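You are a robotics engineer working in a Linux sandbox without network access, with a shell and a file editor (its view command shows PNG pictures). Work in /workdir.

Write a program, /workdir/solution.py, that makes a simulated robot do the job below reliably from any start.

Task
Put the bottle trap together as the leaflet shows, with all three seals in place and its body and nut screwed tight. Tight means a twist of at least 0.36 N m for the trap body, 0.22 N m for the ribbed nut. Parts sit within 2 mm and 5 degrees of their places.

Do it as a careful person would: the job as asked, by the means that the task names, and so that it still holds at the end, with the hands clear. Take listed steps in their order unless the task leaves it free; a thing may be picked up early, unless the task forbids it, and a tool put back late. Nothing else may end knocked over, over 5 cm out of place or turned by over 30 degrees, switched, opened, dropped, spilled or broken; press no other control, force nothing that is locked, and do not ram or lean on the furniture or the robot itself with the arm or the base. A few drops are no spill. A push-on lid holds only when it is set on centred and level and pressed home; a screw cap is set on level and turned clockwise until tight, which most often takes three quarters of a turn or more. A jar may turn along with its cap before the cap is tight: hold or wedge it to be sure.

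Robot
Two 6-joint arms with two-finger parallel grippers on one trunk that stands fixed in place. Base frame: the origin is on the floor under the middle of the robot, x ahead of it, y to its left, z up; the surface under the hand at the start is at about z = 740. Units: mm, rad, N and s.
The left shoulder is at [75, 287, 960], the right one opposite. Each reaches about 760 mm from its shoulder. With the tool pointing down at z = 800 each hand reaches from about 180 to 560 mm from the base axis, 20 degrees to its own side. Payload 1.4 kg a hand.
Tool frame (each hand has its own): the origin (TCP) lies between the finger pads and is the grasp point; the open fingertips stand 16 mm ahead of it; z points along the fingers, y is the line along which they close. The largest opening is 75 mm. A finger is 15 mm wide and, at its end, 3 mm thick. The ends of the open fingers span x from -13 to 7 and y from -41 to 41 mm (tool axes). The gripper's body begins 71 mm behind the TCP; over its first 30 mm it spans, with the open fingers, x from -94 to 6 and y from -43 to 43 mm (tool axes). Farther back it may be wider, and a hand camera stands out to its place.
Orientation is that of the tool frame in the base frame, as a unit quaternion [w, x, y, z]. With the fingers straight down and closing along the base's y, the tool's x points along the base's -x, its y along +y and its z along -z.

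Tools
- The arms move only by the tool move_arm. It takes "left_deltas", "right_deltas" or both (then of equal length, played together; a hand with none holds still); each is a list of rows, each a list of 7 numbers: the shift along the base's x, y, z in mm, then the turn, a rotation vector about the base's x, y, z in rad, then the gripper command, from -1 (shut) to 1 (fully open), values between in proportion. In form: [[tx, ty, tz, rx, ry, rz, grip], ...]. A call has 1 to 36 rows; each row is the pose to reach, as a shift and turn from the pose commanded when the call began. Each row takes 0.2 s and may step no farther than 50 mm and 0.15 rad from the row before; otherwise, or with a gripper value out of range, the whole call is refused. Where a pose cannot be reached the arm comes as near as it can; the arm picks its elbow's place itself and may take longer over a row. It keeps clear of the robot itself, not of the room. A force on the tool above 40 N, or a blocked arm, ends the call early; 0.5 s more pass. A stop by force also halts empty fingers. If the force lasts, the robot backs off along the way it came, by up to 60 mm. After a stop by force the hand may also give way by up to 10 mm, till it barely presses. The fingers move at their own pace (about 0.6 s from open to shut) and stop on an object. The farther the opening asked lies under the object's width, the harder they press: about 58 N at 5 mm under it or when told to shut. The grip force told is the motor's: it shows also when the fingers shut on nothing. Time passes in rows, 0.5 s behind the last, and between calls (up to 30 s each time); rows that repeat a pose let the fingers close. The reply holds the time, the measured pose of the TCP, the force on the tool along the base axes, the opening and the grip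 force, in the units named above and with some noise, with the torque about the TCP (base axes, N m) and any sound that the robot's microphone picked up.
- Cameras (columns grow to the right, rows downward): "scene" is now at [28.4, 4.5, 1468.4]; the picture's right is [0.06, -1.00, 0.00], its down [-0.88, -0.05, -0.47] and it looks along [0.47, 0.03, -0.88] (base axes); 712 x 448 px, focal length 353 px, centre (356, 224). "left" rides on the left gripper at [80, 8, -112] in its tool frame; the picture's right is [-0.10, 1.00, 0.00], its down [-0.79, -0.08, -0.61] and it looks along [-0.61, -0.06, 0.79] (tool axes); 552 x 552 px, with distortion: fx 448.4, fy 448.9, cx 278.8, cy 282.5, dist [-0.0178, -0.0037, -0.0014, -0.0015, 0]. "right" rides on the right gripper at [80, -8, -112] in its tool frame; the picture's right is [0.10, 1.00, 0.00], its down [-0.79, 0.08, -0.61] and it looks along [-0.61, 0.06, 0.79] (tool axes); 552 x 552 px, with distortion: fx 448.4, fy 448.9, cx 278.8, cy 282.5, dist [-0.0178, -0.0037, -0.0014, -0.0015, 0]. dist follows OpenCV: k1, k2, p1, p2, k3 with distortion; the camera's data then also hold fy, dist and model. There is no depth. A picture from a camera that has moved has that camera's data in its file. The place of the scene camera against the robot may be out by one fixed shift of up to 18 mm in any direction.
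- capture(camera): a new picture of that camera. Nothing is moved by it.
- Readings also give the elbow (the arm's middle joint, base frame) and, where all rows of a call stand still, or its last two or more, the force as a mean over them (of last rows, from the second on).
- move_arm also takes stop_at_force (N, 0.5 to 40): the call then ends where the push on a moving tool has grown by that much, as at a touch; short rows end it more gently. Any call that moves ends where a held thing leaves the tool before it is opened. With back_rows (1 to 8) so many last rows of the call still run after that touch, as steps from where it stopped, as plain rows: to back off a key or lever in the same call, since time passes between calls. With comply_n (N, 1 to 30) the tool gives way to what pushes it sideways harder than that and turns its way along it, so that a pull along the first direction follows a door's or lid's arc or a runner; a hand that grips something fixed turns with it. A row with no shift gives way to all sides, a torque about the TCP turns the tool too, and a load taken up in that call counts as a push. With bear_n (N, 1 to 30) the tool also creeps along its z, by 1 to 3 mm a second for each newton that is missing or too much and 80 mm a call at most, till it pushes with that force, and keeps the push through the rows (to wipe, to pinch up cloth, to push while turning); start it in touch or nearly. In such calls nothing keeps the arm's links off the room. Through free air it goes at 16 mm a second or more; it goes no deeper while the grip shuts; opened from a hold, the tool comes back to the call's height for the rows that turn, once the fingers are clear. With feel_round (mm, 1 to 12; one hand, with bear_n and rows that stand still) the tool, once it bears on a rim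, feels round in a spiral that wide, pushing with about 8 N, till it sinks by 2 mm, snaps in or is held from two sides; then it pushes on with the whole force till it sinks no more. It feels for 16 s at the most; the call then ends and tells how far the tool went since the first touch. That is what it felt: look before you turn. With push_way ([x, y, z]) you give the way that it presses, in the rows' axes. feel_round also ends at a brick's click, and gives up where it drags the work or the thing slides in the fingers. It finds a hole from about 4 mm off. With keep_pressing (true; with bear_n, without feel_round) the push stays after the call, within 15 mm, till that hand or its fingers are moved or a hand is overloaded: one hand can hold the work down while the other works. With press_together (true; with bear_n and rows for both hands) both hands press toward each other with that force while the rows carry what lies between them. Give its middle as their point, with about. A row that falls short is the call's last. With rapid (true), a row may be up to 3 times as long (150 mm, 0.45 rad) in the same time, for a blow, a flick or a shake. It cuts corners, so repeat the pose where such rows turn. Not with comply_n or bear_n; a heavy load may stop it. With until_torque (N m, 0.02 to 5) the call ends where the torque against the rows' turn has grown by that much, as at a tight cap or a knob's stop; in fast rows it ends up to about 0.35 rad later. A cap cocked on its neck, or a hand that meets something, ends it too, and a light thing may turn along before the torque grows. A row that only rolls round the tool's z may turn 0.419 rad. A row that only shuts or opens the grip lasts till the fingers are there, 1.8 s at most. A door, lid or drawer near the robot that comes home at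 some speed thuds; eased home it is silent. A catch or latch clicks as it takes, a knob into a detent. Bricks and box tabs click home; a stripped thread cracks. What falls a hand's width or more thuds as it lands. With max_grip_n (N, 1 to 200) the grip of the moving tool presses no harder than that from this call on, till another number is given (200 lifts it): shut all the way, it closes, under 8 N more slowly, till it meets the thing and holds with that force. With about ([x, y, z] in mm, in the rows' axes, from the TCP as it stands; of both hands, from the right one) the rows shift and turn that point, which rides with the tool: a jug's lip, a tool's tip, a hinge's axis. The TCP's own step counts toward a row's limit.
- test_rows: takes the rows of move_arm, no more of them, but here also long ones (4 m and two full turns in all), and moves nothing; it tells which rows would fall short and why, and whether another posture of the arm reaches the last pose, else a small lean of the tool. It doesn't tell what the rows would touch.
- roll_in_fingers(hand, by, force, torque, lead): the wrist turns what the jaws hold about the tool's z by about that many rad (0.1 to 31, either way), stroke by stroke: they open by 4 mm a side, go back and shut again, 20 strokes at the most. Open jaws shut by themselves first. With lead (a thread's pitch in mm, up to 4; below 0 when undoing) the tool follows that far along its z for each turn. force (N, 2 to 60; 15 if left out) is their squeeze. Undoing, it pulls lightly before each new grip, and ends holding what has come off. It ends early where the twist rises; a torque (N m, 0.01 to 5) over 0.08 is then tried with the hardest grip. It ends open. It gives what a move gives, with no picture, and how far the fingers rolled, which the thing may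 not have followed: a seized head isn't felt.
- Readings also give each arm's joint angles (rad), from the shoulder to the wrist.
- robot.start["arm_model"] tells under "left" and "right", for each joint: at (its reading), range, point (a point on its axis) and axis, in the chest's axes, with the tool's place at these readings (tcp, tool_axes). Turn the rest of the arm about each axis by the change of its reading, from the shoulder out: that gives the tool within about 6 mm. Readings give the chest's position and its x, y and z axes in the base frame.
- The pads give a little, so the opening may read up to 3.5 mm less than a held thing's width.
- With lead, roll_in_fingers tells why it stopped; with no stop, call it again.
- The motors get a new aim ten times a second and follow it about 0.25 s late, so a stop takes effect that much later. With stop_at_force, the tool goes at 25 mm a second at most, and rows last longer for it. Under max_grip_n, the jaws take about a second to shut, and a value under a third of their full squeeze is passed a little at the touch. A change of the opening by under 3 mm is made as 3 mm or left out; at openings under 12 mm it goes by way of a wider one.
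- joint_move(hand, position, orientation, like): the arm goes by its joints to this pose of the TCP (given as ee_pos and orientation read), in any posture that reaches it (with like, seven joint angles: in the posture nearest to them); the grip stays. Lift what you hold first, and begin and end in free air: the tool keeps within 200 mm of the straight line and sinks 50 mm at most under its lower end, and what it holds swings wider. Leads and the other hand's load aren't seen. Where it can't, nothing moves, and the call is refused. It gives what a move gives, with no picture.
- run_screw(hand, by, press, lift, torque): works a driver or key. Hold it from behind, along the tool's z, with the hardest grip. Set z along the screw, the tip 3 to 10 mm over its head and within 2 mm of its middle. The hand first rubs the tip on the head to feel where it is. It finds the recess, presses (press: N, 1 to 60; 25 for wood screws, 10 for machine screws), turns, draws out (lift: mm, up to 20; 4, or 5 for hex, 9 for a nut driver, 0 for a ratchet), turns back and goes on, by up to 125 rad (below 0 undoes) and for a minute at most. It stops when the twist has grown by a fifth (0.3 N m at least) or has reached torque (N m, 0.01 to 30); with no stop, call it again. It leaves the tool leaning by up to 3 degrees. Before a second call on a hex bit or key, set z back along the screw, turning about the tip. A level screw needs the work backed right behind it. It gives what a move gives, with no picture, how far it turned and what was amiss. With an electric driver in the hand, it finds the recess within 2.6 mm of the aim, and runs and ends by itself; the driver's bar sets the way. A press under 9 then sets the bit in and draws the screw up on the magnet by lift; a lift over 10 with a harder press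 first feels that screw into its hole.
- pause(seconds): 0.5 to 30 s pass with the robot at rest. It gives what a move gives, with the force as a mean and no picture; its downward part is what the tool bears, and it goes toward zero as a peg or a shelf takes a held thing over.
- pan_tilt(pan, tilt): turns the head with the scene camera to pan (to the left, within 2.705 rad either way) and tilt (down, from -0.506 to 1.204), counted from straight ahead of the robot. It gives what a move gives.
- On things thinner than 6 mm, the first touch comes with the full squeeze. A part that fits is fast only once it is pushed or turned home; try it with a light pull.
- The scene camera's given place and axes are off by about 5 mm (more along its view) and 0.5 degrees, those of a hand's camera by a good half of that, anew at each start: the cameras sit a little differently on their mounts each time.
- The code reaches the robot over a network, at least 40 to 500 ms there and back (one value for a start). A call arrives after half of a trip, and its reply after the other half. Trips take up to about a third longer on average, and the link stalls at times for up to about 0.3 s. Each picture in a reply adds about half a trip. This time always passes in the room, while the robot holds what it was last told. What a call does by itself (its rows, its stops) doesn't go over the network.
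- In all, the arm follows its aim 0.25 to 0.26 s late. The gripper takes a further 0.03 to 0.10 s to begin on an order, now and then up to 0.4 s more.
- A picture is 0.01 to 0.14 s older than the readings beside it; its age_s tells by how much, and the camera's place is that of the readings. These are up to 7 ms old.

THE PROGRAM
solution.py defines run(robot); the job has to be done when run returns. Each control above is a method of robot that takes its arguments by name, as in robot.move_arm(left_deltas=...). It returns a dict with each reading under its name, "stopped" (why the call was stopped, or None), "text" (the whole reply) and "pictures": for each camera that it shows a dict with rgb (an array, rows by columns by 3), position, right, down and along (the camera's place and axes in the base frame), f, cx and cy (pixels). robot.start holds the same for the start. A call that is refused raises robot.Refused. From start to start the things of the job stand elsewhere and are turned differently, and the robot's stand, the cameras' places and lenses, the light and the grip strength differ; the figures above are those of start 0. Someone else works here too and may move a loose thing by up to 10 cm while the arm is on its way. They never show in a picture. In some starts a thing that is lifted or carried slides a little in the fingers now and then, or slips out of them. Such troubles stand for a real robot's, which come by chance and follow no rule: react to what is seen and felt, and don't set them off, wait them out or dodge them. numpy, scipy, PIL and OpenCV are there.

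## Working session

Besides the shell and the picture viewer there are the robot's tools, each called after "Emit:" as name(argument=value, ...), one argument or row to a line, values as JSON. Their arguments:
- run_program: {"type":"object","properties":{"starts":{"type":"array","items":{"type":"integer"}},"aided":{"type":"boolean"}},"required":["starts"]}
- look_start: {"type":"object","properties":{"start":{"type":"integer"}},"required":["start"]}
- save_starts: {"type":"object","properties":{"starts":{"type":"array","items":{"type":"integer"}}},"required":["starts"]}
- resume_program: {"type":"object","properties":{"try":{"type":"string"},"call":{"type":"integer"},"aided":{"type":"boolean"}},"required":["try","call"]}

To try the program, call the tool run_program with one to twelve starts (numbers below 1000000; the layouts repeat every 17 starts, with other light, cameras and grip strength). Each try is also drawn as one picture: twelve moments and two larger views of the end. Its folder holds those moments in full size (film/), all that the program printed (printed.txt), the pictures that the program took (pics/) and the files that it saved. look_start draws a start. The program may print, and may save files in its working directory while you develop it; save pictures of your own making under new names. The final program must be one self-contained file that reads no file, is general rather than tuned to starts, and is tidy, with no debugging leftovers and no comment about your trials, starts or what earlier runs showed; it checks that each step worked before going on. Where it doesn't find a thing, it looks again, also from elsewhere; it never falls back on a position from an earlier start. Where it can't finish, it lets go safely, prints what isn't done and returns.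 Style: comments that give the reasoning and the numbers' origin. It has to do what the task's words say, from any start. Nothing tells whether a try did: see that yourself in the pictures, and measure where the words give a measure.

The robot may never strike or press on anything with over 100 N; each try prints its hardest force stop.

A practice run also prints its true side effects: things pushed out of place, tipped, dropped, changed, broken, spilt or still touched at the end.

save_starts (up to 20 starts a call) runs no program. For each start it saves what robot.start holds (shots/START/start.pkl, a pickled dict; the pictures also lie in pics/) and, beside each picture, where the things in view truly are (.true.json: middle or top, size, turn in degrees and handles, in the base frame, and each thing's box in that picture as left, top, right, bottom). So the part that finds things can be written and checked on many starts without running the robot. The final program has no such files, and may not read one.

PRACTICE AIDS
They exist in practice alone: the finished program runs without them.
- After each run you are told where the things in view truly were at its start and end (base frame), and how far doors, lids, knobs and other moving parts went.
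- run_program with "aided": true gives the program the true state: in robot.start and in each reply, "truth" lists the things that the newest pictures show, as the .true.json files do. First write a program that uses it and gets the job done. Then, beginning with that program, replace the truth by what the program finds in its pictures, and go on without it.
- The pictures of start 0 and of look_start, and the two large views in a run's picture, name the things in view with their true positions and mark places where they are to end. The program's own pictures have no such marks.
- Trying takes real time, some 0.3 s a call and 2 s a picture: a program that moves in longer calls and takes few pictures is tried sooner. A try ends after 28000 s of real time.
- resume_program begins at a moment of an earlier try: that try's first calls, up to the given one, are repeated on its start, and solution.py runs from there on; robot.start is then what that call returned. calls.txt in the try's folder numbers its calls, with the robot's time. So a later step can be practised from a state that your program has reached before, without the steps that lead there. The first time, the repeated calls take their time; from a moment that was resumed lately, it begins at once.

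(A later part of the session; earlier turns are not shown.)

```bash
cd /workdir; cat src/a_head.py src/b_shapes.py
```

```text
"""Assemble the bottle trap."""
import copy

import cv2
import numpy as np
from scipy.spatial.transform import Rotation

# Units: mm, rad, N. A pose is a 4 x 4 matrix; a "nudge" is a shift and a rotation vector in its own axes.
X, Y, Z = np.eye(3)
DEG = np.pi / 180
TABLE = 740.0             # given by the task
BOARD_TOP = TABLE + 10.0  # the parts board is 10 mm thick


class Stuck(Exception):
    """A step cannot be done as planned."""


def turn(vector):
    return cv2.Rodrigues(np.asarray(vector, float))[0]


def turn_of(matrix):
    return cv2.Rodrigues(np.ascontiguousarray(matrix[:3, :3]))[0].ravel()


def pose(shift=(0, 0, 0), rotation=np.eye(3)):
    result = np.eye(4)
    result[:3, :3], result[:3, 3] = rotation, shift
    return result


def inv(T):
    return pose(-T[:3, :3].T @ T[:3, 3], T[:3, :3].T)


def nudge(d):
    return pose(d[:3], turn(d[3:]))


def gap(A, B):
    """The nudge that takes pose A to pose B."""
    D = inv(A) @ B
    return np.r_[D[:3, 3], turn_of(D)]


def between(A, B, share):
    return A @ nudge(gap(A, B) * share)


def raised(T, height):
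    return pose(height * Z) @ T


def adjoint(T):
    """Carries a nudge in T's own axes over to the axes that T is given in."""
    A = np.kron(np.eye(2), T[:3, :3])
    A[:3, 3:] = np.cross(T[:3, 3], T[:3, :3].T).T
    return A


def spread_of(shifts, degrees):
    """The covariance of a nudge with these standard deviations."""
    return np.diag(np.r_[np.broadcast_to(shifts, 3), np.broadcast_to(degrees, 3) * DEG] ** 2)


def moved(T, points):
    return points @ T[:3, :3].T + T[:3, 3]


def unit(v):
    return v / np.maximum(np.linalg.norm(v, axis=-1, keepdims=True), 1e-9)


def angle_between(a, b):
    return float(np.arccos(np.clip(unit(a) @ unit(b), -1, 1)))


def box_distance(points, low, high):
    """From points to a box; negative inside it."""
    beyond = np.maximum(low - points, points - high)
    return np.sqrt(np.sum(np.maximum(beyond, 0) ** 2, axis=-1)) + np.minimum(beyond.max(axis=-1), 0)


def swing(a, b):
    """The smallest rotation that takes direction a to direction b."""
    axis = np.cross(a, b)
    if np.linalg.norm(axis) < 1e-9 and a @ b < 0:
        axis = np.cross(a, [0.6, 0.48, 0.64])
    return turn(unit(axis) * angle_between(a, b))


# ---------------------------------------------------------------------------------------------------------------
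# Shapes. Each lists its edges as rows of (point, tangent, outward direction); an edge that is only a crease has
# no outward direction.

class Lathe:
    """A solid of revolution about z, from its closed (radius, height) outline, counter-clockwise."""

    def __init__(self, outline, frame=np.eye(4), smooth=False):
        self.frame, self.smooth = frame, smooth
        self.start = np.array(outline, float)
        self.run = np.roll(self.start, -1, axis=0) - self.start
        self.normal = unit(self.run[:, ::-1] * [1, -1])

    def distance(self, points):
        """From points to the surface."""
        points = moved(inv(self.frame), points)
        away = np.stack([np.hypot(points[..., 0], points[..., 1]), points[..., 2]], axis=-1)[..., None, :] - self.start
        share = np.clip(np.sum(away * self.run, axis=-1) / np.sum(self.run ** 2, axis=-1), 0, 1)
        return np.sqrt(np.sum((away - share[..., None] * self.run) ** 2, axis=-1).min(axis=-1))

    def skin(self):
        """Points on the outer rims, which stand for the solid when it is carried."""
        rims = self.start[(self.normal[:, 0] > 0.5) | (np.roll(self.normal, 1, axis=0)[:, 0] > 0.5)]
        rims = rims[np.unique(np.round(rims[:, 1] / 12), return_index=True)[1]]
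        rims = np.vstack([rims, rims.mean(axis=0)])
        a = np.arange(10) * np.pi / 5
        return moved(self.frame, np.vstack([np.c_[r * np.cos(a), r * np.sin(a), z + 0 * a] for r, z in rims]))

    def edges(self, eye, step):
        eye = moved(inv(self.frame), eye)
        away, bearing = np.hypot(eye[0], eye[1]), np.arctan2(eye[1], eye[0])
        rows = [np.zeros((0, 9))]
        for k, ((r, z), normal, run) in enumerate(zip(self.start, self.normal, self.run)):
            before = self.normal[k - 1]
            if r > 0:
                a = bearing + np.linspace(0, 2 * np.pi, int(2 * np.pi * r / step) + 4, endpoint=False)
                c, s = np.cos(a), np.sin(a)
                seen = [n[0] * (away * np.cos(a - bearing) - r) + n[1] * (eye[2] - z) > 0 for n in (before, normal)]
                rim = seen[0] != seen[1]
                crease = seen[0] & seen[1] & (before @ normal < 0.8) & (not self.smooth)
                out = unit(before + normal)
                rows.append(np.c_[r * c, r * s, z + 0 * a, -s, c, 0 * a,
                                  np.c_[out[0] * c, out[0] * s, out[1] + 0 * a] * rim[:, None]][rim | crease])
            # The two lines where the cone of this segment turns away from the eye.
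            limb = (normal[0] * r + normal[1] * (z - eye[2])) / (normal[0] * away + 1e-9)
            count = int(np.hypot(*run) / step + 0.5)
            if abs(limb) < 1 and normal[0] > 0.1 and count:
                along = [r, z] + (np.arange(count)[:, None] + 0.5) / count * run
                for a in bearing + np.array([1, -1]) * np.arccos(limb):
                    spin = np.array([[np.cos(a), np.sin(a), 0], [0, 0, 1]])
                    rows.append(np.c_[along @ spin, np.tile(np.r_[unit(run) @ spin, normal @ spin], (count, 1))])
        rows = np.vstack(rows).reshape(-1, 3, 3) @ self.frame[:3, :3].T
        rows[:, 0] += self.frame[:3, 3]
        return rows

    def cuts(self, starts, ends):
        """Which of the segments from starts to ends pass through the surface."""
        P = moved(inv(self.frame), starts)
        D = moved(inv(self.frame), ends) - P
        (r0, z0), (dr, dz) = self.start.T, self.run.T
        # On a cone dz * radius = u + v t, which squared is a quadratic in t.
        u, v = dz * r0 + dr * (P[:, 2:] - z0), dr * D[:, 2:]
        flat = [np.sum(a[:, :2] * b[:, :2], axis=1, keepdims=True) for a, b in ((D, D), (P, D), (P, P))]
        a, b, c = dz ** 2 * flat[0] - v * v, dz ** 2 * flat[1] - u * v, dz ** 2 * flat[2] - u * u
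        root = np.sqrt(np.maximum(b * b - a * c, 0))
        hit = np.zeros(len(P), bool)
        for sign in (1, -1):
            t = (-b + sign * root) / np.where(np.abs(a) > 1e-9, a, 1e-9)
            r = np.sqrt(np.maximum((flat[0] * t + 2 * flat[1]) * t + flat[2], 0)) - r0
            z = P[:, 2:] + t * D[:, 2:] - z0
            share = (r * dr + z * dz) / (dr * dr + dz * dz)
            on_cone = np.abs(r * self.normal[:, 0] + z * self.normal[:, 1]) < 0.01
            hit |= (on_cone & (t > 0) & (t < 1) & (share >= 0) & (share <= 1)).any(axis=1)
        return hit


def line_edges(corners, outward, step):
    """Edge rows along a polyline."""
    rows = []
    for a, b in zip(corners[:-1], corners[1:]):
        a, b = np.array(a, float), np.array(b, float)
        count = max(1, int(np.linalg.norm(b - a) / step))
        rows += [[a + (b - a) * (k + 0.5) / count, unit(b - a), outward] for k in range(count)]
    return np.array(rows, float)


class Part:
    """A rigid thing made of lathes. Its origin lies on its axis at half height; z points up when it is fitted."""

    def __init__(self, paint, *lathes):
        self.paint, self.lathes = paint, lathes
        self.radius, self.half = lathes[0].start.max(axis=0)
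        self.reach = max(np.linalg.norm(lathe.start, axis=1).max() for lathe in lathes)
        self.skin = np.vstack([lathe.skin() for lathe in lathes])

    def distance(self, points):
        return np.min([lathe.distance(points) for lathe in self.lathes], axis=0)

    def cuts(self, starts, ends):
        return np.any([lathe.cuts(starts, ends) for lathe in self.lathes], axis=0)

    def edges(self, eye, step):
        """The edges that the eye sees, and the paint to look for at each."""
        rows = np.vstack([lathe.edges(eye, step) for lathe in self.lathes])
        sight = unit(eye - rows[:, 0])
        clear = rows[:, 0] + 0.3 * rows[:, 2] + 0.5 * sight
        seen = ~self.cuts(clear, eye[None])
        if self.paint != "plain":  # colour changes only where something else lies behind the edge
            seen &= rows[:, 2].any(axis=1) & ~self.cuts(clear, clear - 150 * sight)
        return rows[seen], np.full(seen.sum(), self.paint)


class Board:
    """The parts board with its rails and pegs; origin in the middle of its top, x along its length."""
    HALF = np.array([280.2, 135.2])
    CORNER = 15.0
    # Rails: middle x, middle y, half length; each is 4.6 mm wide and 9 mm high.
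    RAILS = [(-130.0, -50.0, 34.0), (-100.0, -50.0, 34.0), (95.5, -50.0, 23.5), (114.5, -50.0, 23.5),
             (185.0, -50.0, 24.0), (205.0, -50.0, 24.0)]
    PEGS = [(-110.2, 64.2), (204.7, 49.7)]
    PEG = [(0, 0), (11.6, 0), (11.6, 13.7), (0, 13.7)]

    def __init__(self):
        self.pegs = [Lathe(self.PEG, pose([x, y, 0])) for x, y in self.PEGS]

    def fittings_distance(self, points):
        rails = [box_distance(points, (x - 2.3, y - half, 0), (x + 2.3, y + half, 9)) for x, y, half in self.RAILS]
        return np.min(rails + [peg.distance(points) for peg in self.pegs], axis=0)

    def distance(self, points):
        return np.minimum(box_distance(points, np.r_[-self.HALF, -20], np.r_[self.HALF, 0]),
                          self.fittings_distance(points))

    def edges(self, eye, step):
        sides = []
        for out, along in ((X, Y), (-X, Y), (Y, X), (-Y, X)):
            middle = out * np.r_[self.HALF, 0]
            end = along * (np.r_[self.HALF, 0] - self.CORNER)
            # The edges are rounded: the wood ends near the foot of a side that faces the eye, else near its top.
            middle = middle - (7.6 if (eye - middle) @ out > 0 else 1.5) * Z
            sides.append(line_edges([middle - end, middle + end], out, 4.0))
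        fittings = [peg.edges(eye, 2.5) for peg in self.pegs]
        fittings = [rows[rows[:, 2].any(axis=1) & (rows[:, 0, 2] > 5)] for rows in fittings]
        for x, y, half in self.RAILS:
            for side in (1, -1):
                flank = x + 2.3 * side
                fittings.append(line_edges([(flank, y - half, 8.8), (flank, y + half, 8.8)], side * X, 4.0))
                fittings.append(line_edges([(x - 1, y + half * side, 8.8), (x + 1, y + half * side, 8.8)], side * Y, 1.0))
        sides, fittings = np.vstack(sides), np.vstack(fittings)
        return np.vstack([sides, fittings]), np.array(["wood"] * len(sides) + ["light"] * len(fittings))


class Leaflet:
    """The A3 sheet, leaning back on its stand; origin on the table under the middle of its foot."""
    WIDTH, LENGTH = 420.0, 297.0
    UP = np.array([0, np.sin(28 * DEG), np.cos(28 * DEG)])

    def distance(self, points):
        sheet = np.stack([points[..., 0], points @ np.cross(self.UP, X), points @ self.UP], axis=-1)
        return box_distance(sheet, (-self.WIDTH / 2, 0, -50), (self.WIDTH / 2, 100, self.LENGTH))

    def edges(self, eye, step):
        a, b = (side * self.WIDTH / 2 * X + 2 * Z for side in (-1, 1))
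        up = self.LENGTH * self.UP
        rows = np.vstack([line_edges(ends, out, 8.0) for ends, out in
                          (([a, b], -self.UP), ([a + up, b + up], self.UP), ([a, a + up], -X), ([b, b + up], X))])
        return rows, np.full(len(rows), "light")


class Fingers:
    """The outline of both fingers as the hand's own camera sees it, in tool axes."""
    # (x, distance outward from the pad, z), triangulated from pictures at several openings.
    PAD_SIDE = [(6, 0.1, 14.2), (-5.5, 0.1, 13.9), (-15.7, 0.2, 2.2), (-26.5, 0.8, -9.5), (-36.2, 1.4, -21.7)]
    BACK_SIDE = [(6.5, 2.7, 14.2), (6.7, 4.1, 7.2), (6.8, 5.4, -0.8), (7.1, 7.4, -11.8), (7.3, 12, -24.8),
                 (7.6, 17.2, -38.8)]

    def __init__(self, opening):
        self.opening = opening

    def place(self, points, side):
        return (np.array(points, float) + Y * self.opening / 2) * [1, side, 1]

    def edges(self, eye, step):
        rows = []
        for side in (1, -1):
            rows.append(line_edges(self.place(self.PAD_SIDE, side), -side * Y, 1.5))
            rows.append(line_edges(self.place(self.BACK_SIDE, side), side * Y, 1.5))
            rows.append(line_edges(self.place([(6.5, 0.8, 14.7), (6.5, 2.0, 14.7)], side), Z, 0.3))
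        rows = np.vstack(rows)
        return rows, np.full(len(rows), "black")

    def corners(self):
        """Sets of points whose hulls cover each finger, in two pieces, and the carriage behind them."""
        tip = self.PAD_SIDE[:4] + self.BACK_SIDE[:4] + [(7, 0, -12), (-27, 6, -11), (-6, 2.7, 14.5)]
        root = [(x, y, z) for z, back, thick in ((-10, -28, 7.4), (-36, -48, 17), (-50, -93, 28), (-66, -93, 28))
                for x in (back, 7.5) for y in (1, thick)]
        carriage = [(x, y, z) for x in (-94, -2) for y in (-60, 60) for z in (-61, -95)]
        return [self.place(piece, side) for piece in (tip, root) for side in (1, -1)] + [np.array(carriage, float)]


class Group:
    """Shapes at fixed poses to each other, fitted as one."""

    def __init__(self, members):
        self.members = members
        self.solids = [(shape, T) for shape, T in members if isinstance(shape, Part)]
        self.reach = max(shape.reach + np.linalg.norm(T[:3, 3]) for shape, T in self.solids)

    def cuts(self, starts, ends, but=None):
        return np.any([shape.cuts(moved(inv(T), starts), moved(inv(T), ends))
                       for shape, T in self.solids if shape is not but] + [np.zeros(len(starts), bool)], axis=0)

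    def edges(self, eye, step):
        found = []
        for shape, T in self.members:
            rows, paints = shape.edges(moved(inv(T), eye), step)
            rows = rows @ T[:3, :3].T
            rows[:, 0] += T[:3, 3]
            seen = ~self.cuts(rows[:, 0] + 0.7 * unit(eye - rows[:, 0]), eye[None], but=shape)
            found.append((rows[seen], paints[seen]))
        return tuple(np.concatenate(column) for column in zip(*found))


def ring_outline(radius, half_width, half_height):
    a = np.linspace(0, 2 * np.pi, 16, endpoint=False)
    return np.c_[radius + half_width * np.cos(a), half_height * np.sin(a)]


# Outlines measured in close-up pictures of the parts.
PARTS = {
    "cup": Part("plain", Lathe([(0, -27), (25, -27), (27.4, -23), (28, 12), (30, 12), (30, 15.7), (26.2, 15.7),
                                (26.2, 26.8), (23.3, 26.8), (23.3, -24), (0, -24)])),
    "seal": Part("black", Lathe(ring_outline(28.35, 1.7, 1.7), smooth=True)),
    "body": Part("plain",
                 Lathe([(27.4, -41), (29.3, -41), (29.9, -32), (27.6, -25), (27.6, 21.3), (22.3, 27), (22.3, 41.2),
                        (20.5, 41.2), (20.5, 22), (25.1, 20), (25.1, -27.5), (27.4, -27.5)]),
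                 Lathe([(17, 22), (17, 40), (20.5, 40), (20.5, 55.8), (14.5, 55.8), (14.5, 22)],
                       pose([0, 0, -2.5], turn(Y * np.pi / 2)))),
    "tube": Part("plain", Lathe([(13.5, -48.4), (15.9, -48.4), (15.9, 36.5), (18.8, 36.5), (18.8, 48.3), (16.8, 48.3),
                                 (16.8, 38), (13.5, 38)])),
    "cone": Part("red", Lathe([(16.5, -3.8), (18.5, -3.8), (22, 0.8), (22, 3.7), (16.5, 3.7)])),
    "nut": Part("plain", Lathe([(23.2, -9.3), (26.5, -9.3), (26.2, 9.1), (17, 9.1), (17, 6.5), (23.2, 6.5)])),
    "pipe": Part("plain", Lathe([(13.3, -41.4), (15.9, -41.4), (15.9, 31.5), (24, 31.5), (24, 41.3), (21.4, 41.3),
                                 (21.4, 35.2), (13.3, 35.2)])),
    "washer": Part("blue", Lathe(ring_outline(17.1, 3.3, 2.25), smooth=True)),
}
BOARD, LEAFLET = Board(), Leaflet()
```

```bash
cd /workdir; cat src/c_vision.py src/d_arm.py
```

```text
# ---------------------------------------------------------------------------------------------------------------
# Fitting a shape's edges to a picture.

class Picture:
    """A picture without lens distortion, with the layers in which each paint stands out."""
    BINS = 8  # edge directions per half turn

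    def __init__(self, data):
        self.f, self.centre = data["f"], np.array([data["cx"], data["cy"]]) - 0.5
        rgb = data["rgb"].astype(np.float32)
        if "dist" in data:
            given = np.array([[self.f, 0, self.centre[0]], [0, data["fy"], self.centre[1]], [0, 0, 1]])
            ideal = np.array([[self.f, 0, self.centre[0]], [0, self.f, self.centre[1]], [0, 0, 1]])
            maps = cv2.initUndistortRectifyMap(given, np.array(data["dist"]), None, ideal, rgb.shape[1::-1],
                                               cv2.CV_32FC1)
            rgb = cv2.remap(rgb, *maps, cv2.INTER_CUBIC, borderMode=cv2.BORDER_REPLICATE)
        self.rgb = np.maximum(cv2.GaussianBlur(rgb, (0, 0), 0.7), 0)
        self.size = np.array(rgb.shape[1::-1])
        self.free = np.zeros(rgb.shape[:2], np.uint8)
        self.free[6:-6, 6:-6] = 1
        self.slopes, self.maps, self.small = {}, {}, None

    def coarse(self):
        """A copy at half size, in which edges are found from farther off."""
        if self.small is None:
            self.small = copy.copy(self)
            self.small.f, self.small.centre, self.small.size = self.f / 2, self.centre / 2 - 0.25, self.size // 2
            self.small.rgb = cv2.resize(self.rgb, tuple(self.small.size), interpolation=cv2.INTER_AREA)
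            self.small.free, self.small.slopes, self.small.maps = self.free[::2, ::2], {}, {}
        return self.small

    def project(self, points):
        return self.f * points[..., :2] / np.maximum(points[..., 2:], 1.0) + self.centre

    def cover(self, points, margin):
        """Leave out what the hull of these points (camera axes) hides, and a margin in pixels round it."""
        points = points[points[:, 2] > 5]
        if len(points) > 2:
            hull = cv2.convexHull(np.clip(self.project(points), -9000, 9000).round().astype(np.int32))
            cv2.fillConvexPoly(self.free, hull, 0)
            cv2.polylines(self.free, [hull], True, 0, 2 * margin)

    def shows(self, pixels):
        u, v = np.moveaxis(np.clip(pixels.round(), 0, self.size - 1).astype(int), -1, 0)
        return self.free[v, u] > 0

    def slope(self, paint):
        """The gradient that points into a thing of this paint, relative to the brightness there, and the size
        at which it counts half: three times the picture's grain, and no less than a step of about 4 %."""
        if paint not in self.slopes:
            r, g, b = np.moveaxis(self.rgb, -1, 0)
            grey = (r + 2 * g + b) / 4
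            level = cv2.GaussianBlur(grey, (0, 0), 2.0) + 25
            layers = {"plain": [grey, r - b], "black": [-r], "light": [g], "red": [r - 1.5 * g], "blue": [b - r],
                      "wood": [np.log((r + 8) / (b + 8)) * 100]}[paint]
            slopes = [np.dstack([cv2.Sobel(layer, cv2.CV_32F, 1 - k, k) / 8 for k in (0, 1)]) for layer in layers]
            slope = slopes[0]
            if len(slopes) > 1:  # add a change of colour to one of brightness, whichever way they point
                slope = slope + slopes[1] * np.sign(np.sum(slope * slopes[1], axis=2, keepdims=True)) * 0.7
            slope = slope / (100 if paint == "wood" else level[..., None])
            least = {"plain": 0.012, "black": 0.04, "light": 0.025, "red": 0.04, "blue": 0.04, "wood": 0.05}[paint]
            self.slopes[paint] = slope, max(least, 3 * float(np.median(np.abs(slope[::5, ::5]))))
        return self.slopes[paint]

    def edge_map(self, paint):
        """Per direction, how clearly an edge runs within about 2 pixels, less what is usual round there."""
        if paint not in self.maps:
            slope, half = self.slope(paint)
            size = np.hypot(slope[..., 0], slope[..., 1])
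            clear = size ** 2 / (size ** 2 + (1.5 * half) ** 2)
            layers = []
            for a in np.arange(self.BINS if paint == "plain" else 2 * self.BINS) * np.pi / self.BINS:
                facing = (slope @ np.float32([np.cos(a), np.sin(a)])) / (size + 1e-6)
                facing = np.abs(facing) if paint == "plain" else facing
                layer = clear * np.clip((facing - 0.88) / 0.09, 0, 1)
                layer = cv2.GaussianBlur(cv2.dilate(cv2.blur(layer, (2, 2)), np.ones((3, 3))), (0, 0), 1.2)
                layers.append((layer - 0.6 * cv2.blur(layer, (21, 21))) * self.free)
            self.maps[paint] = np.array(layers * (2 if paint == "plain" else 1))
        return self.maps[paint]

    def support(self, pixels, inward, paints):
        """The edge map's value for each edge point; pixels may have further axes in front."""
        u, v = np.moveaxis(np.clip(pixels.round(), 0, self.size - 1).astype(int), -1, 0)
        bins = np.round(np.arctan2(inward[..., 1], inward[..., 0]) * self.BINS / np.pi).astype(int) % (2 * self.BINS)
        result = np.zeros(u.shape, np.float32)
        for paint in set(paints):
            mine = paints == paint
            result[..., mine] = self.edge_map(paint)[bins[..., mine], v[..., mine], u[..., mine]]
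        return result

    def peaks(self, pixels, inward, paints, reach):
        """Offsets along each normal at which an edge of the same direction crosses it, and how clear they are."""
        offsets = np.arange(-reach - 1, reach + 2, 1.0)
        along = inward[:, ::-1] * [1, -1]
        clear = np.zeros((len(pixels), len(offsets)))
        for paint in set(paints):
            mine = paints == paint
            slope, half = self.slope(paint)
            across = sideways = 0
            for shift in (-1.5, 0, 1.5):
                at = ((pixels + shift * along)[mine, None] + offsets[:, None] * inward[mine, None]).astype(np.float32)
                found = cv2.remap(slope, at[..., 0], at[..., 1], cv2.INTER_LINEAR)
                normal = np.sum(found * inward[mine, None], axis=2)
                across = across + (np.abs(normal) if paint == "plain" else normal) / 3
                sideways = sideways + np.abs(np.sum(found * along[mine, None], axis=2)) / 3
            clear[mine] = np.where(across > 1.5 * sideways, across, 0) / half
        before, here, after = clear[:, :-2], clear[:, 1:-1], clear[:, 2:]
        fine = 0.5 * (before - after) / np.minimum(before - 2 * here + after, -1e-6)
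        weight = np.where((here > before) & (here >= after), here ** 2 / (here ** 2 + 1), 0)
        best = np.argsort(-weight, axis=1)[:, :4]
        return (np.take_along_axis(offsets[1:-1] + np.clip(fine, -0.5, 0.5), best, axis=1),
                np.take_along_axis(weight, best, axis=1))


class Outline:
    """A shape's visible edges in a picture at pose T (camera axes), and how they move when T is nudged."""

    def __init__(self, picture, shape, T, blockers=(), cropped=True):
        eye = inv(T)[:3, 3]
        rows, paints = shape.edges(eye, max(1.0, 4 * np.linalg.norm(eye) / picture.f))
        self.whole = len(rows)
        points = moved(T, rows[:, 0])
        keep = points[:, 2] > 30
        if cropped:
            keep &= picture.shows(picture.project(points))
        for other, place in blockers:
            nearest = np.linalg.norm(np.cross(unit(points), place[:3, 3]), axis=1)
            test = keep & (nearest < other.reach)
            if test.any():
                keep[test] = ~other.cuts(moved(inv(place), points[test] - 0.7 * unit(points[test])), inv(place)[None, :3, 3])
        self.rows, self.paints, points = rows[keep], paints[keep], points[keep]
        self.pixels = picture.project(points)
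        lens = np.zeros((len(points), 2, 3))
        lens[:, 0, 0] = lens[:, 1, 1] = 1
        lens[:, :, 2] = -points[:, :2] / points[:, 2:]
        lens = (lens * picture.f / points[:, 2:, None]) @ T[:3, :3]
        self.flow = np.concatenate([lens, np.cross(self.rows[:, :1], lens)], axis=2)
        tangent, outward = (np.einsum("nij,nj->ni", lens, self.rows[:, k]) for k in (1, 2))
        self.inward = unit(tangent[:, ::-1] * [1, -1])
        self.inward[np.sum(self.inward * outward, axis=1) > 0] *= -1
        self.rate = np.einsum("ni,nij->nj", self.inward, self.flow)


class Fit:
    """A shape's pose in camera axes, fitted to the picture from a start, under a Gaussian prior."""
    PIXEL_NOISE = 0.8  # of one edge point; twice what is seen, because neighbours err alike

    def __init__(self, picture, shape, start, prior, spread, blockers=(), rounds=(6, 4, 3)):
        self.pose, self.quality, self.count, self.share = start, 0.0, 0, 0.0
        self.info, self.pull, self.surprise = np.zeros((6, 6)), np.zeros(6), 0.0
        prior_info = np.linalg.inv(spread)
        for reach in rounds:
            outline = Outline(picture, shape, self.pose, blockers)
            self.count, self.share = len(outline.pixels), len(outline.pixels) / max(outline.whole, 1)
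            if self.count < 12:
                self.quality = 0.0
                return
            offsets, clear = picture.peaks(outline.pixels, outline.inward, outline.paints, reach)
            home, d = gap(self.pose, prior), np.zeros(6)
            # Soft assignment of edges, with a tolerance that shrinks; 0.15 stands for "no edge here".
            for tolerance in np.geomspace(reach / 2, 0.8, 8):
                belief = clear * np.exp(-0.5 * ((offsets - (outline.rate @ d)[:, None]) / tolerance) ** 2)
                total = belief.sum(axis=1)
                target, weight = np.sum(belief * offsets, axis=1) / (total + 1e-9), total / (total + 0.15)
                weighted = outline.rate.T * weight / max(self.PIXEL_NOISE, tolerance) ** 2
                self.info = weighted @ outline.rate
                d = np.linalg.solve(self.info + prior_info, weighted @ target + prior_info @ home)
            self.pull = weighted @ (target - outline.rate @ d)
            self.pose = self.pose @ nudge(d)
            self.quality = float(belief.max(axis=1).mean())
            self.outline, self.miss, self.weight = outline, target - outline.rate @ d, weight
        home = gap(self.pose, prior)
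        self.surprise = float(home @ prior_info @ home)


def match(picture, shape, prior, spread, blockers=()):
    """The best Fit within a prior. Where that leaves the edges several pixels of play, poses drawn from it are
    first tried against the edge maps, and the best ones bred, so that the fit starts at the right edges."""
    outline = Outline(picture, shape, prior, blockers)
    starts = [prior]
    if len(outline.pixels) >= 12:
        few = slice(None, None, len(outline.pixels) // 150 + 1)
        flow, root = outline.flow[few], np.linalg.cholesky(spread)
        play = np.sqrt(np.mean(np.sum((flow @ root) ** 2, axis=(1, 2))))
        if play > 1.5:
            random = np.random.default_rng(0)
            draws = 1.3 * random.standard_normal((int(np.clip(12 * play ** 2, 400, 8000)), 6))
            for scatter in (6, 3, 1.5, 0):
                pixels = outline.pixels[few] + np.moveaxis(flow @ root @ draws.T, 2, 0)
                score = picture.support(pixels, outline.inward[few], outline.paints[few]).mean(axis=1)
                draws = draws[np.argsort(0.004 * np.sum(draws ** 2, axis=1) - score)[:40]]
                if scatter:
                    children = np.repeat(draws, 20, axis=0)
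                    draws = np.vstack([draws, children + min(0.7, scatter / play) * random.standard_normal(children.shape)])
            chosen = [np.zeros(6)]
            for draw in draws:
                apart = [np.sqrt(np.mean((outline.rate @ root @ (draw - other)) ** 2)) for other in chosen]
                if min(apart) > 2 and len(chosen) < 4:
                    chosen.append(draw)
            starts = [prior @ nudge(root @ draw) for draw in chosen]
    fits = [Fit(picture, shape, start, prior, spread, blockers) for start in starts]
    most = max(fit.count for fit in fits) + 1
    return max(fits, key=lambda fit: fit.quality * np.sqrt(fit.count / most) - 0.003 * fit.surprise)


# ---------------------------------------------------------------------------------------------------------------
# The arms' kinematics.

DOWN = np.diag([-1.0, 1.0, -1.0])  # fingers straight down, closing along the base's y
JOINTS = [0, 1, 3, 4, 5, 6]        # the readings list seven joints; the third does not exist


class Kinematics:
    """A turret, three parallel pitch joints, and two wrist joints whose axes meet in a hub."""
    SQUARE = np.array([0, 0, 1, 1, 1, 0]) * np.pi / 2  # here all axes lie along the base's and the tool is DOWN

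    def __init__(self, model, chest):
        self.range = np.array(model["range"])[JOINTS]
        self.at, self.points = np.array(model["at"])[JOINTS], np.array(model["point"])[JOINTS] + chest
        self.axes, self.tool = unit(np.array(model["axis"])[JOINTS]), pose(np.add(model["tcp"], chest))
        tool, points, axes = self.forward(self.SQUARE)
        # Keep the model in its square posture, without the rounding errors that would spoil the inverse.
        self.at, self.points, self.axes, self.tool = self.SQUARE, points, axes.round(), pose(tool[:3, 3], DOWN)
        self.points[:, 1] = self.tool[1, 3] = points[:, 1].mean()
        self.points[5, 2] = points[4, 2]
        self.signs = self.axes.sum(axis=1)

    def forward(self, q):
        """Tool poses, joint points and joint axes for joint angles (..., 6)."""
        change = (np.asarray(q) - self.at)[..., None, None]
        cross = np.cross(np.eye(3), self.axes[:, None])
        turns = np.eye(3) + np.sin(change) * cross + (1 - np.cos(change)) * (cross @ cross)
        links = np.zeros(turns.shape[:-2] + (4, 4))
        links[..., :3, :3], links[..., 3, 3] = turns, 1
        links[..., :3, 3] = self.points - (turns @ self.points[..., None])[..., 0]
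        for k in range(1, 6):
            links[..., k, :, :] = links[..., k - 1, :, :] @ links[..., k, :, :]
        points = (links[..., :3, :3] @ self.points[..., None])[..., 0] + links[..., :3, 3]
        return links[..., 5, :, :] @ self.tool, points, (links[..., :3, :3] @ self.axes[..., None])[..., 0]

    def inverse(self, T):
        """Joint angles (elbow up) for tool poses (..., 4, 4); out of reach, the elbow is beyond its range."""
        turret, shoulder, elbow, wrist, _, hub = self.points
        R = T[..., :3, :3] @ DOWN
        out = T[..., :3, 3] + R @ (hub - self.tool[:3, 3]) - turret
        yaw = np.arctan2(out[..., 1], out[..., 0])
        c, s = np.cos(yaw)[..., None], np.sin(yaw)[..., None]
        ahead, aside = c * R[..., 0, :] + s * R[..., 1, :], c * R[..., 1, :] - s * R[..., 0, :]
        pitch = np.arctan2(ahead[..., 2], R[..., 2, 2])
        lean, roll = -np.arcsin(np.clip(aside[..., 2], -1, 1)), np.arctan2(aside[..., 0], aside[..., 1])
        # In the arm's plane a vector is the complex number z + ix, and a pitch turns it by that angle.
        upper, fore, neck, start = (v[2] + 1j * v[0] for v in (elbow - shoulder, wrist - elbow, wrist - hub,
                                                               shoulder - turret))
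        span = out[..., 2] + 1j * np.hypot(out[..., 0], out[..., 1]) + neck * np.exp(1j * pitch) - start
        bend = np.arccos(np.clip((abs(span) ** 2 - abs(upper) ** 2 - abs(fore) ** 2) / (2 * abs(upper * fore)), -1, 1))
        second = bend - np.angle(fore / upper)
        first = np.angle(span / (upper + fore * np.exp(1j * second)))
        q = self.SQUARE + self.signs * np.stack([yaw, first, second, pitch - first - second, lean, roll], axis=-1)
        q[..., 2] = np.where(bend > 0, q[..., 2], -1)
        return q

    def leeway(self, q):
        """How far the joints are from their ends, a stretched elbow and an aligned wrist; negative beyond them."""
        low, high = self.range.T + [[0, 0, 0.45, 0, 0.35, 0], [0, 0, 0, 0, -0.35, 0]]
        return np.minimum(q - low, high - q).min(axis=-1)

    def jacobian(self, q):
        """The tool's shift and turn (base axes) per turn of each joint."""
        tool, points, axes = self.forward(q)
        return np.concatenate([np.cross(axes, tool[..., None, :3, 3] - points), axes], axis=-1).swapaxes(-1, -2)

    def weight(self, q):
        """Roughly the torque (N m) of the arm's weight on each joint: 15 N at the elbow, 10 at wrist and hand."""
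        tool, points, axes = self.forward(q)
        masses = [(points[..., 2, :], [0, 15, 0, 0, 0, 0]), (points[..., 3, :], [0, 10, 10, 0, 0, 0]),
                  (points[..., 5, :] + 60 * tool[..., :3, 2], [0, 10, 10, 10, 10, 0])]
        return sum(np.sum(np.cross(at[..., None, :] - points, -Z) * axes, axis=-1) * load for at, load in masses) / 1000


def gripper_balls(opening):
    """Balls (x, y, z, radius) in tool axes that fill the fingers, the gripper's body and the camera."""
    rows = [(14.5, 1.5, (-5.5, 0, 5.5)), (7, 2.2, (-11, -3, 5)), (-3, 3, (-20, -8, 4)), (-13, 4, (-27, -12, 3)),
            (-25, 6, (-34, -16, 1)), (-38, 9, (-42, -22, -2)), (-54, 14, (-35, -7)), (-58, 10, (-84, -60))]
    fingers = [(x, side * (opening / 2 + r), z, r) for side in (1, -1) for z, r, xs in rows for x in xs]
    body = [(x, y, -82, 22) for x in (-72, -44, -16) for y in (-28, 0, 28)] + [(-44, 0, z, 33) for z in (-110, -140)]
    camera = [(x, 0, -125, 14) for x in (5, 30, 55)] + [(86, 0, -120, 27)]
    return np.array(fingers + body + camera, float)
```

```bash
cd /workdir; cat src/e_world.py src/f_rig.py
```

```text
# ---------------------------------------------------------------------------------------------------------------
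# Where everything truly is. The arms' readings are off by degrees, so one Kalman filter learns the errors of the
# joints and of the cameras' mounts together with the places of the things, from every picture that is taken.

class Filter:
    SIZE = 160

    def __init__(self):
        self.cov, self.used, self.members = np.zeros((self.SIZE, self.SIZE)), 0, []

    def enrol(self, member, spread):
        slot = slice(self.used, self.used + len(spread))
        self.used, self.cov[slot, slot] = slot.stop, spread
        self.members.append(member)
        return slot

    def relative(self, frame, reference):
        """The frame's pose in the reference's axes, and its nudge per error of the state."""
        T = inv(reference.pose()) @ frame.pose()
        return T, frame.rate() - adjoint(inv(T)) @ reference.rate()

    def expect(self, frame, reference):
        T, rate = self.relative(frame, reference)
        return T, rate @ self.cov @ rate.T

    def observe(self, frame, reference, seen, info, pull=0, floor=0):
        """Take in that the frame is at pose seen in the reference's axes, with this information matrix."""
        T, rate = self.relative(frame, reference)
        shared = self.cov @ rate.T
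        gain = shared @ np.linalg.inv(np.eye(6) + info @ (rate @ shared + floor))
        change = gain @ (info @ gap(T, seen) + pull)
        self.cov -= gain @ info @ shared.T
        self.cov = (self.cov + self.cov.T) / 2
        for member in self.members:
            member.correct(change[member.slot])


class Ground:
    """The base frame."""

    def pose(self):
        return np.eye(4)

    def rate(self):
        return np.zeros((6, Filter.SIZE))


GROUND = Ground()


class Frame:
    """A pose in a parent's axes, whose error is part of the filter's state."""

    def __init__(self, world, parent, local, spread):
        self.world, self.parent, self.local = world, parent, local
        self.slot = world.enrol(self, spread)

    def pose(self):
        return self.parent.pose() @ self.local

    def rate(self):
        rate = adjoint(inv(self.local)) @ self.parent.rate()
        rate[:, self.slot] += np.eye(6)
        return rate

    def correct(self, change):
        self.local = self.local @ nudge(change)

    def doubt(self, spread):
        self.world.cov[self.slot, self.slot] += spread

    def reset(self, parent, local, spread):
        """Forget what was known."""
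        self.parent, self.local = parent, local
        self.world.cov[self.slot] = self.world.cov[:, self.slot] = 0
        self.doubt(spread)

    def hang(self, parent, spread):
        """From now on it moves with another parent; it may have shifted by spread in the change."""
        change = np.eye(Filter.SIZE)
        self.local, change[self.slot] = self.world.relative(self, parent)
        self.parent, self.world.cov = parent, change @ self.world.cov @ change.T
        self.doubt(spread)


class Thing(Frame):
    def __init__(self, world, name, shape):
        super().__init__(world, GROUND, np.eye(4), np.zeros((6, 6)))
        self.name, self.shape, self.known = name, shape, False

    def root(self):
        """The thing that this one is built on."""
        return self.parent.root() if isinstance(self.parent, Thing) else self


class Hand:
    """An arm as the frame of its tool: true joint angle = reading + offset + drift + play + sag."""
    # Sizes in degrees, from fits to pictures of the board: fixed offsets, errors that change slowly with the
    # posture, backlash, and sag per N m.
    OFFSET, DRIFT, PLAY = (1.0, 1.0, 1.0, 2.0, 2.5, 3.5), (0.1, 0.1, 0.1, 0.2, 0.2, 0.2), (0.05, 0.04, 0.05, 0.1, 0.1, 0.1)
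    SAG = (0, 0.1, 0.15, 0.7, 0.7, 0)
    STIFFNESS = np.array([80.0, 80, 80, 10, 10, 10])  # of the motors' control, N m per rad, measured by pressing
    STICTION = np.array([0.15, 0.35, 0.3, 0.22, 0.22, 0.22]) * DEG  # how far a joint trails its aim, at first guess

    def __init__(self, world, name, start):
        self.world, self.name, self.side = world, name, 1 if name == "left" else -1
        self.kin = Kinematics(start["arm_model"][name], np.array(start["chest position"]))
        self.shoulder = pose(self.kin.points[1])
        self.base = Frame(world, GROUND, self.shoulder, spread_of(6, 1.0))
        self.errors = np.zeros(24)
        self.sigmas = np.r_[self.OFFSET, self.DRIFT, self.PLAY, self.SAG] * DEG
        self.slot = world.enrol(self, np.diag(self.sigmas ** 2))
        self.q = np.array(start[name + "_joint angles"])[JOINTS]
        self.aim, self.grip, self.load = self.q, 1.0, None
        self.leads = np.array([-self.STICTION, self.STICTION])  # aim less reading, after turning back and forward
        self.read(start)
        # The camera's given place is off by about 2.5 mm and 0.3 degrees, as the task says.
        self.eye = Frame(world, self, inv(self.kin.forward(self.q)[0]) @ camera_pose(start["pictures"][name]),
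                         spread_of(2.7, 0.25))

    def read(self, reply):
        q = np.array(reply[self.name + "_joint angles"])[JOINTS]
        # A move lets part of the drift and the play be forgotten, over some 0.5 rad and 1 degree.
        way = np.maximum(np.abs(q - self.q) - 0.1 * DEG, 0)
        keep = np.ones(Filter.SIZE)
        keep[self.slot][6:18] = np.exp(-np.r_[np.full(6, np.linalg.norm(way) / 0.5), way / DEG])
        self.world.cov *= np.outer(keep, keep)
        self.world.cov[self.slot, self.slot] += np.diag(self.sigmas ** 2 * (1 - keep[self.slot] ** 2))
        self.errors *= keep[self.slot]
        self.q, self.opening = q, reply[self.name + "_grip_width"]
        self.force = np.array(reply.get(self.name + "_mean force", reply[self.name + "_ft_force"]))
        self.moment = np.array(reply[self.name + "_moment"])
        self.known = None

    def correct(self, change):
        self.errors, self.known = self.errors + change, None

    def bias(self, q):
        return self.errors[:18].reshape(3, 6).sum(axis=0) + self.errors[18:] * self.kin.weight(q)

    def pose(self):
        if self.known is None:
            self.known = self.poses(self.q)
        return self.known

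    def poses(self, q):
        """The tool's true poses at these readings."""
        return self.base.pose() @ inv(self.shoulder) @ self.kin.forward(q + self.bias(q))[0]

    def solve(self, T):
        """The readings at which the tool truly has these poses."""
        q = self.kin.inverse(self.shoulder @ inv(self.base.pose()) @ T)
        return q - self.bias(q)

    def rate(self):
        q = self.q + self.bias(self.q)
        rate = adjoint(inv(self.pose()) @ self.base.pose()) @ self.base.rate()
        joints = np.kron(np.eye(2), self.kin.forward(q)[0][:3, :3].T) @ self.kin.jacobian(q)
        rate[:, self.slot] += np.hstack([joints] * 3 + [joints * self.kin.weight(q)])
        return rate

    def balls(self, q, opening, cargo=np.zeros((0, 3))):
        """Centres (..., n, 3) and radii of balls that fill the gripper, the links and what the hand carries."""
        tool, points, _ = self.kin.forward(q + self.bias(q))
        own = np.vstack([np.c_[cargo, np.zeros(len(cargo))], gripper_balls(opening)])
        elbow, wrist, motor, hub = (points[..., k, None, :] for k in (2, 3, 4, 5))
        share = np.linspace(0, 1, 6)[:, None]
        centres = [own[:, :3] @ tool[..., :3, :3].swapaxes(-1, -2) + tool[..., None, :3, 3], hub, motor,
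                   wrist + share * (elbow - wrist)]
        radii = np.r_[own[:, 3], 38, 42, 48, 45, 45, 48, 55, 60]
        return moved(self.base.pose() @ inv(self.shoulder), np.concatenate(centres, axis=-2)), radii

    def hulls(self):
        """Sets of points whose hulls cover the arm as it stands."""
        centres, radii = self.balls(self.q, self.opening)
        centres, radii = np.vstack([centres, self.shoulder[:3, 3]]), np.r_[radii, 50]
        cube = unit(np.array(np.meshgrid(*[(-1, 0, 1)] * 3), float).reshape(3, -1).T)
        chains = [(-15, -14, -9), (-13, -11), (-10,), (-9, -8, -7), (-7, -2), (-2, -1)]
        return ([moved(self.pose(), points) for points in Fingers(self.opening).corners()],
                [np.vstack([centres[k] + radii[k] * cube for k in chain]) for chain in chains])


def camera_pose(data):
    return pose(data["position"], Rotation.from_matrix(np.c_[data["right"], data["down"], data["along"]]).as_matrix())


# ---------------------------------------------------------------------------------------------------------------
# Moving and looking.

class Dropped(Stuck):
    """A held thing has left the fingers."""


def paced(q, poses, shift, angle):
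    """Rows along a fine path of joint angles, with steps up to shift (mm) and angle (rad), easing in and out."""
    steps = np.array([gap(a, b) for a, b in zip(poses[:-1], poses[1:])])
    way = np.r_[0, np.cumsum(np.maximum(np.linalg.norm(steps[:, :3], axis=1) / shift,
                                        np.linalg.norm(steps[:, 3:], axis=1) / angle) + 1e-6)]
    count, speeds = 2, np.zeros(1)
    while speeds.sum() < way[-1]:
        k = np.arange(count)
        speeds, count = np.minimum(1, np.minimum((k + 1) / 2.5, (count - k - 0.5) / 3)), count + 1
    marks = np.cumsum(speeds) / speeds.sum() * way[-1]
    return np.stack([np.interp(marks, way, column) for column in q.T], axis=1)


class Rig:
    """The robot with what it knows of itself and of the room."""
    PLATE = (-300, -410, 0), (170, 410, 895)  # the plate that carries the arms, and the trunk below it
    POLE = (-20, -50, 0), (90, 50, 1500)      # the head's mast
    WALL = 470.0                              # along the board from its middle, the wall is never nearer

    def __init__(self, robot):
        self.robot, self.world = robot, Filter()
        self.hands = [Hand(self.world, name, robot.start) for name in ("left", "right")]
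        self.eyes = {hand.name: hand.eye for hand in self.hands}
        self.eyes["scene"] = Frame(self.world, GROUND, np.eye(4), np.zeros((6, 6)))
        self.board, self.leaflet = Thing(self.world, "board", BOARD), Thing(self.world, "leaflet", LEAFLET)
        self.parts = {name: Thing(self.world, name, shape) for name, shape in PARTS.items()}

    def other(self, hand):
        return self.hands[hand is self.hands[0]]

    def carried(self, hand):
        return [part for part in self.parts.values() if part.known and part.root().parent is hand]

    def cargo(self, hand):
        """Points on what the hand carries, in tool axes."""
        return np.vstack([np.zeros((0, 3))] + [moved(inv(hand.pose()) @ part.pose(), part.shape.skin)
                                               for part in self.carried(hand)])

    # -- Room

    def distance(self, points, but=()):
        """From points to the furniture, the robot's stand and the things that lie about."""
        near = [points[..., 2] - TABLE, box_distance(points, *self.PLATE), box_distance(points, *self.POLE)]
        if self.board.known:
            near.append(self.WALL - moved(inv(self.board.pose()), points)[..., 0])
        near = np.min(near, axis=0)
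        for thing in [self.board, self.leaflet, *self.parts.values()]:
            if thing.known and thing not in but and thing.root().parent is GROUND:
                local = moved(inv(thing.pose()), points)
                # Only points that can come nearer than 40 mm matter.
                close = (local[..., 2] < 55 if thing is self.board else local[..., 1] > -90 if thing is self.leaflet
                         else np.sum(local ** 2, axis=-1) < (thing.shape.reach + 90) ** 2)
                near[close] = np.minimum(near[close], thing.shape.distance(local[close]))
        return near

    def clearance(self, hand, q, opening=None, cargo=np.zeros((0, 3)), but=()):
        centres, radii = hand.balls(q, hand.opening if opening is None else opening, cargo)
        return (self.distance(centres, but) - radii).min(axis=-1)

    def apart(self, hand, q, cargo=np.zeros((0, 3))):
        """The gap to the other arm as it stands."""
        other = self.other(hand)
        (mine, small), (theirs, large) = hand.balls(q, hand.opening, cargo), other.balls(other.q, other.opening,
                                                                                        self.cargo(other))
        squares = np.sum(mine ** 2, axis=-1)[..., None] + np.sum(theirs ** 2, axis=-1) - 2 * mine @ theirs.T
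        return (np.sqrt(np.maximum(squares, 0)) - small[:, None] - large).min(axis=(-1, -2))

    # -- Moving

    def take_reply(self, reply):
        for hand in self.hands:
            hand.read(reply)
        self.reply = reply

    def drive(self, aims, **options):
        """Send rows of joint aims ({hand: rows}) as tool poses. Returns why it stopped early, if it did."""
        count = max(len(rows) for rows in aims.values())
        aims = {hand: np.vstack([rows] + [rows[-1]] * (count - len(rows))) for hand, rows in aims.items()}
        for part in np.array_split(np.arange(count), -(-count // 36)):
            deltas = {}
            for hand, rows in aims.items():
                start, spin, deltas[hand.name + "_deltas"] = hand.kin.forward(hand.aim)[0], np.zeros(3), []
                for T in hand.kin.forward(rows[part])[0]:
                    short = Rotation.from_matrix(T[:3, :3] @ start[:3, :3].T).as_rotvec()
                    spin = min(short, short - 2 * np.pi * unit(short), key=lambda v: np.linalg.norm(v - spin))
                    deltas[hand.name + "_deltas"].append(np.r_[T[:3, 3] - start[:3, 3], spin, hand.grip].tolist())
            self.take_reply(self.robot.move_arm(**deltas, **options))
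            stopped = self.reply["stopped"] or ("out of reach" in self.reply["text"] and "out of reach")
            for hand, rows in aims.items():
                hand.aim = hand.q if stopped else rows[part[-1]]
            if stopped:
                return stopped

    def follow(self, paths, shift=42.0, angle=0.135, **options):
        """Move along fine paths of joint angles ({hand: path}) through free air. Each joint's aim leads it by
        as much as friction was last seen to hold it back."""
        aims, sides = {}, {}
        for hand, path in paths.items():
            rows, aims[hand] = paced(path, hand.kin.forward(path)[0], shift, angle), []
            middle, half = hand.leads.mean(axis=0), np.maximum(np.diff(hand.leads, axis=0)[0] / 2, 1e-4)
            side, before = np.clip((hand.aim - hand.q - middle) / half, -1, 1), hand.q
            for row in rows:
                side, before = np.clip(side + (row - before) / (0.06 * DEG), -1, 1), row
                aims[hand].append(row + middle + half * side)
            aims[hand], sides[hand] = np.array(aims[hand]), side
        stopped = self.drive(aims, **options)
        if stopped:
            raise Stuck(stopped)
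        for hand, side in sides.items():
            lead = hand.aim - hand.q
            for j in np.flatnonzero((np.abs(side) == 1) & (np.abs(lead) < 1.2 * DEG)):
                hand.leads[int(side[j] > 0), j] += 0.25 * (lead[j] - hand.leads[int(side[j] > 0), j])

    def line(self, hand, *goals):
        """Joint angles along straight lines through these true tool poses."""
        ends = [hand.pose(), *goals]
        path = hand.solve(np.array([between(a, b, share) for a, b in zip(ends[:-1], ends[1:])
                                    for share in np.linspace(0, 1, 12)]))
        if hand.kin.leeway(path[1:]).min() < min(-0.02, hand.kin.leeway(hand.q) - 0.01):
            raise Stuck("a straight move leaves the reach of the arm")
        return path

    def glide(self, hand, *goals, speed=60.0):
        self.follow({hand: self.line(hand, *goals)}, shift=speed * 0.2, angle=min(0.13, speed * 0.002))

    def route(self, hand, goal):
        """A smooth path to these joint angles that keeps clear of everything, or None. It is a Bezier curve in
        joint space; its inner points are the ends raised, and then scattered more and more."""
        cargo, random = self.cargo(hand), np.random.default_rng(0)
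        t = np.linspace(0, 1, 41)[:, None]
        weights = np.hstack([(1 - t) ** 3, 3 * t * (1 - t) ** 2, 3 * t * t * (1 - t), t ** 3])
        ends = np.array([hand.q, goal])
        ups = np.array([np.linalg.lstsq(hand.kin.jacobian(q) * np.r_[1, 1, 1, 50, 50, 50][:, None], np.r_[Z, 0, 0, 0],
                                        rcond=None)[0] for q in ends])

        def room(paths):
            return np.minimum(self.clearance(hand, paths, cargo=cargo), self.apart(hand, paths, cargo) - 25)

        for scatter in (0, 0.15, 0.3, 0.5, 0.7):
            heights = np.array([(a, b) for a in (0, 60, 130, 220) for b in (0, 60, 130, 220)])
            inner = ends + np.diff(ends, axis=0) * [[1], [-1]] * (heights[..., None] == 0) / 3 + heights[..., None] * ups
            inner = np.repeat(inner, 3 if scatter else 1, axis=0)
            inner = inner + scatter * random.standard_normal(inner.shape)
            paths = weights @ np.concatenate([np.tile(hand.q, (len(inner), 1, 1)), inner,
                                              np.tile(goal, (len(inner), 1, 1))], axis=1)
            paths = paths[hand.kin.leeway(paths).min(axis=1) >= min(0.02, hand.kin.leeway(ends).min() - 0.005)]
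            for path in paths[np.argsort(np.linalg.norm(np.diff(paths, axis=1), axis=2).sum(axis=1))]:
                # 25 mm to spare on the way, for the arm cuts corners; near its ends no less than it has there.
                tips = hand.poses(path)[:, :3, 3]
                have = room(path)
                need = np.minimum(25, np.min([have[k] - 1 + 0.2 * np.linalg.norm(tips - tips[k], axis=1)
                                              for k in (0, -1)], axis=0))
                if (have >= need).all():
                    return path

    def travel(self, hand, goal, then=()):
        """Go to these joint angles; the other arm gives way if it would hinder that or the poses to follow."""
        other, needs = self.other(hand), np.array([goal, *(hand.solve(T) for T in then)])
        path = self.route(hand, goal) if self.apart(hand, needs, self.cargo(hand)).min() > 40 else None
        if path is None:
            self.park(other)
            path = self.route(hand, goal)
        if path is None:
            raise Stuck("no free way for the %s arm" % hand.name)
        self.follow({hand: path})

    def park(self, *hands):
        """Move arms out to their own sides, where they hide nothing from the head."""
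        paths = {}
        for hand in hands:
            goal = hand.solve(pose([250, hand.side * (350 + 30 * hand.side), 990], DOWN))
            if np.abs(goal - hand.q).max() > 0.1:
                paths[hand] = self.route(hand, goal)
                if paths[hand] is None:
                    raise Stuck("no free way for the %s arm" % hand.name)
        if paths:
            self.follow(paths)

    def fingers(self, hand, opening, **options):
        hand.grip = float(np.clip(opening / 37.5 - 1, -1, 1))
        return self.drive({hand: hand.aim[None]}, **options)

    def lean(self, hand, T, force, rows=4, torque=(0, 0, 0), **options):
        """Press with this force, the tool being at pose T. The joints are springs, so each is aimed as far
        beyond as its share of the force takes; a straight line beyond would also push sideways."""
        q = hand.solve(T)
        aim = q + hand.kin.jacobian(q).T @ np.r_[np.array(force) / 1000, torque] / hand.STIFFNESS
        shares = np.linspace(0, 1, rows + 1)[1:, None]
        return self.drive({hand: np.vstack([hand.aim + shares * (aim - hand.aim), aim, aim])}, **options)

    # -- Looking

    def picture(self, camera):
        picture = Picture(self.robot.capture(camera=camera)["pictures"][camera])
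        picture.camera, picture.eye = camera, self.eyes[camera]
        return picture

    def mask(self, picture):
        view = inv(picture.eye.pose())
        for hand in self.hands:
            gripper, links = hand.hulls()
            for points in gripper + ([] if hand.name == picture.camera else links):
                picture.cover(moved(view, points), 4)

    def blockers(self, picture, but):
        view = inv(picture.eye.pose())
        return [(part.shape, view @ part.pose()) for part in self.parts.values() if part.known and part is not but]

    def measure(self, picture, thing, least=0.35):
        """Fit a thing to the picture and take that in. Returns its quality, or None if it is not in view."""
        prior, spread = self.world.expect(thing, picture.eye)
        # No fit is trusted beyond 0.2 mm and 0.25 degrees: the outlines are not better than that.
        floor = spread_of(0.2, 0.1 if thing is self.board else 0.25)
        fit = match(picture, thing.shape, prior, spread + floor, self.blockers(picture, thing))
        if fit.count < 20 or fit.share < 0.15:
            return None
        if fit.quality < least or fit.surprise > 25:
            return 0.0
        self.world.observe(thing, picture.eye, fit.pose, fit.info, fit.pull, floor)
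        return fit.quality

    def look(self, camera, *things):
        """Take a picture and measure the board, these things, and the others that are in view."""
        picture = self.picture(camera)
        self.mask(picture)
        rest = [part for part in self.parts.values() if part.known and part not in things]
        return {thing: self.measure(picture, thing, 0.35 if thing not in rest else 0.5)
                for thing in [self.board, *things, *rest]}

    def calibrate_mounts(self):
        """The fingers in the first pictures tell where each camera sits on its hand."""
        for hand in self.hands:
            prior, spread = self.world.expect(hand, hand.eye)
            fit = match(Picture(self.robot.start["pictures"][hand.name]), Fingers(hand.opening), prior, spread)
            if fit.quality > 0.5:
                self.world.observe(hand, hand.eye, fit.pose, fit.info, fit.pull, spread_of(0.3, 0.2))
```

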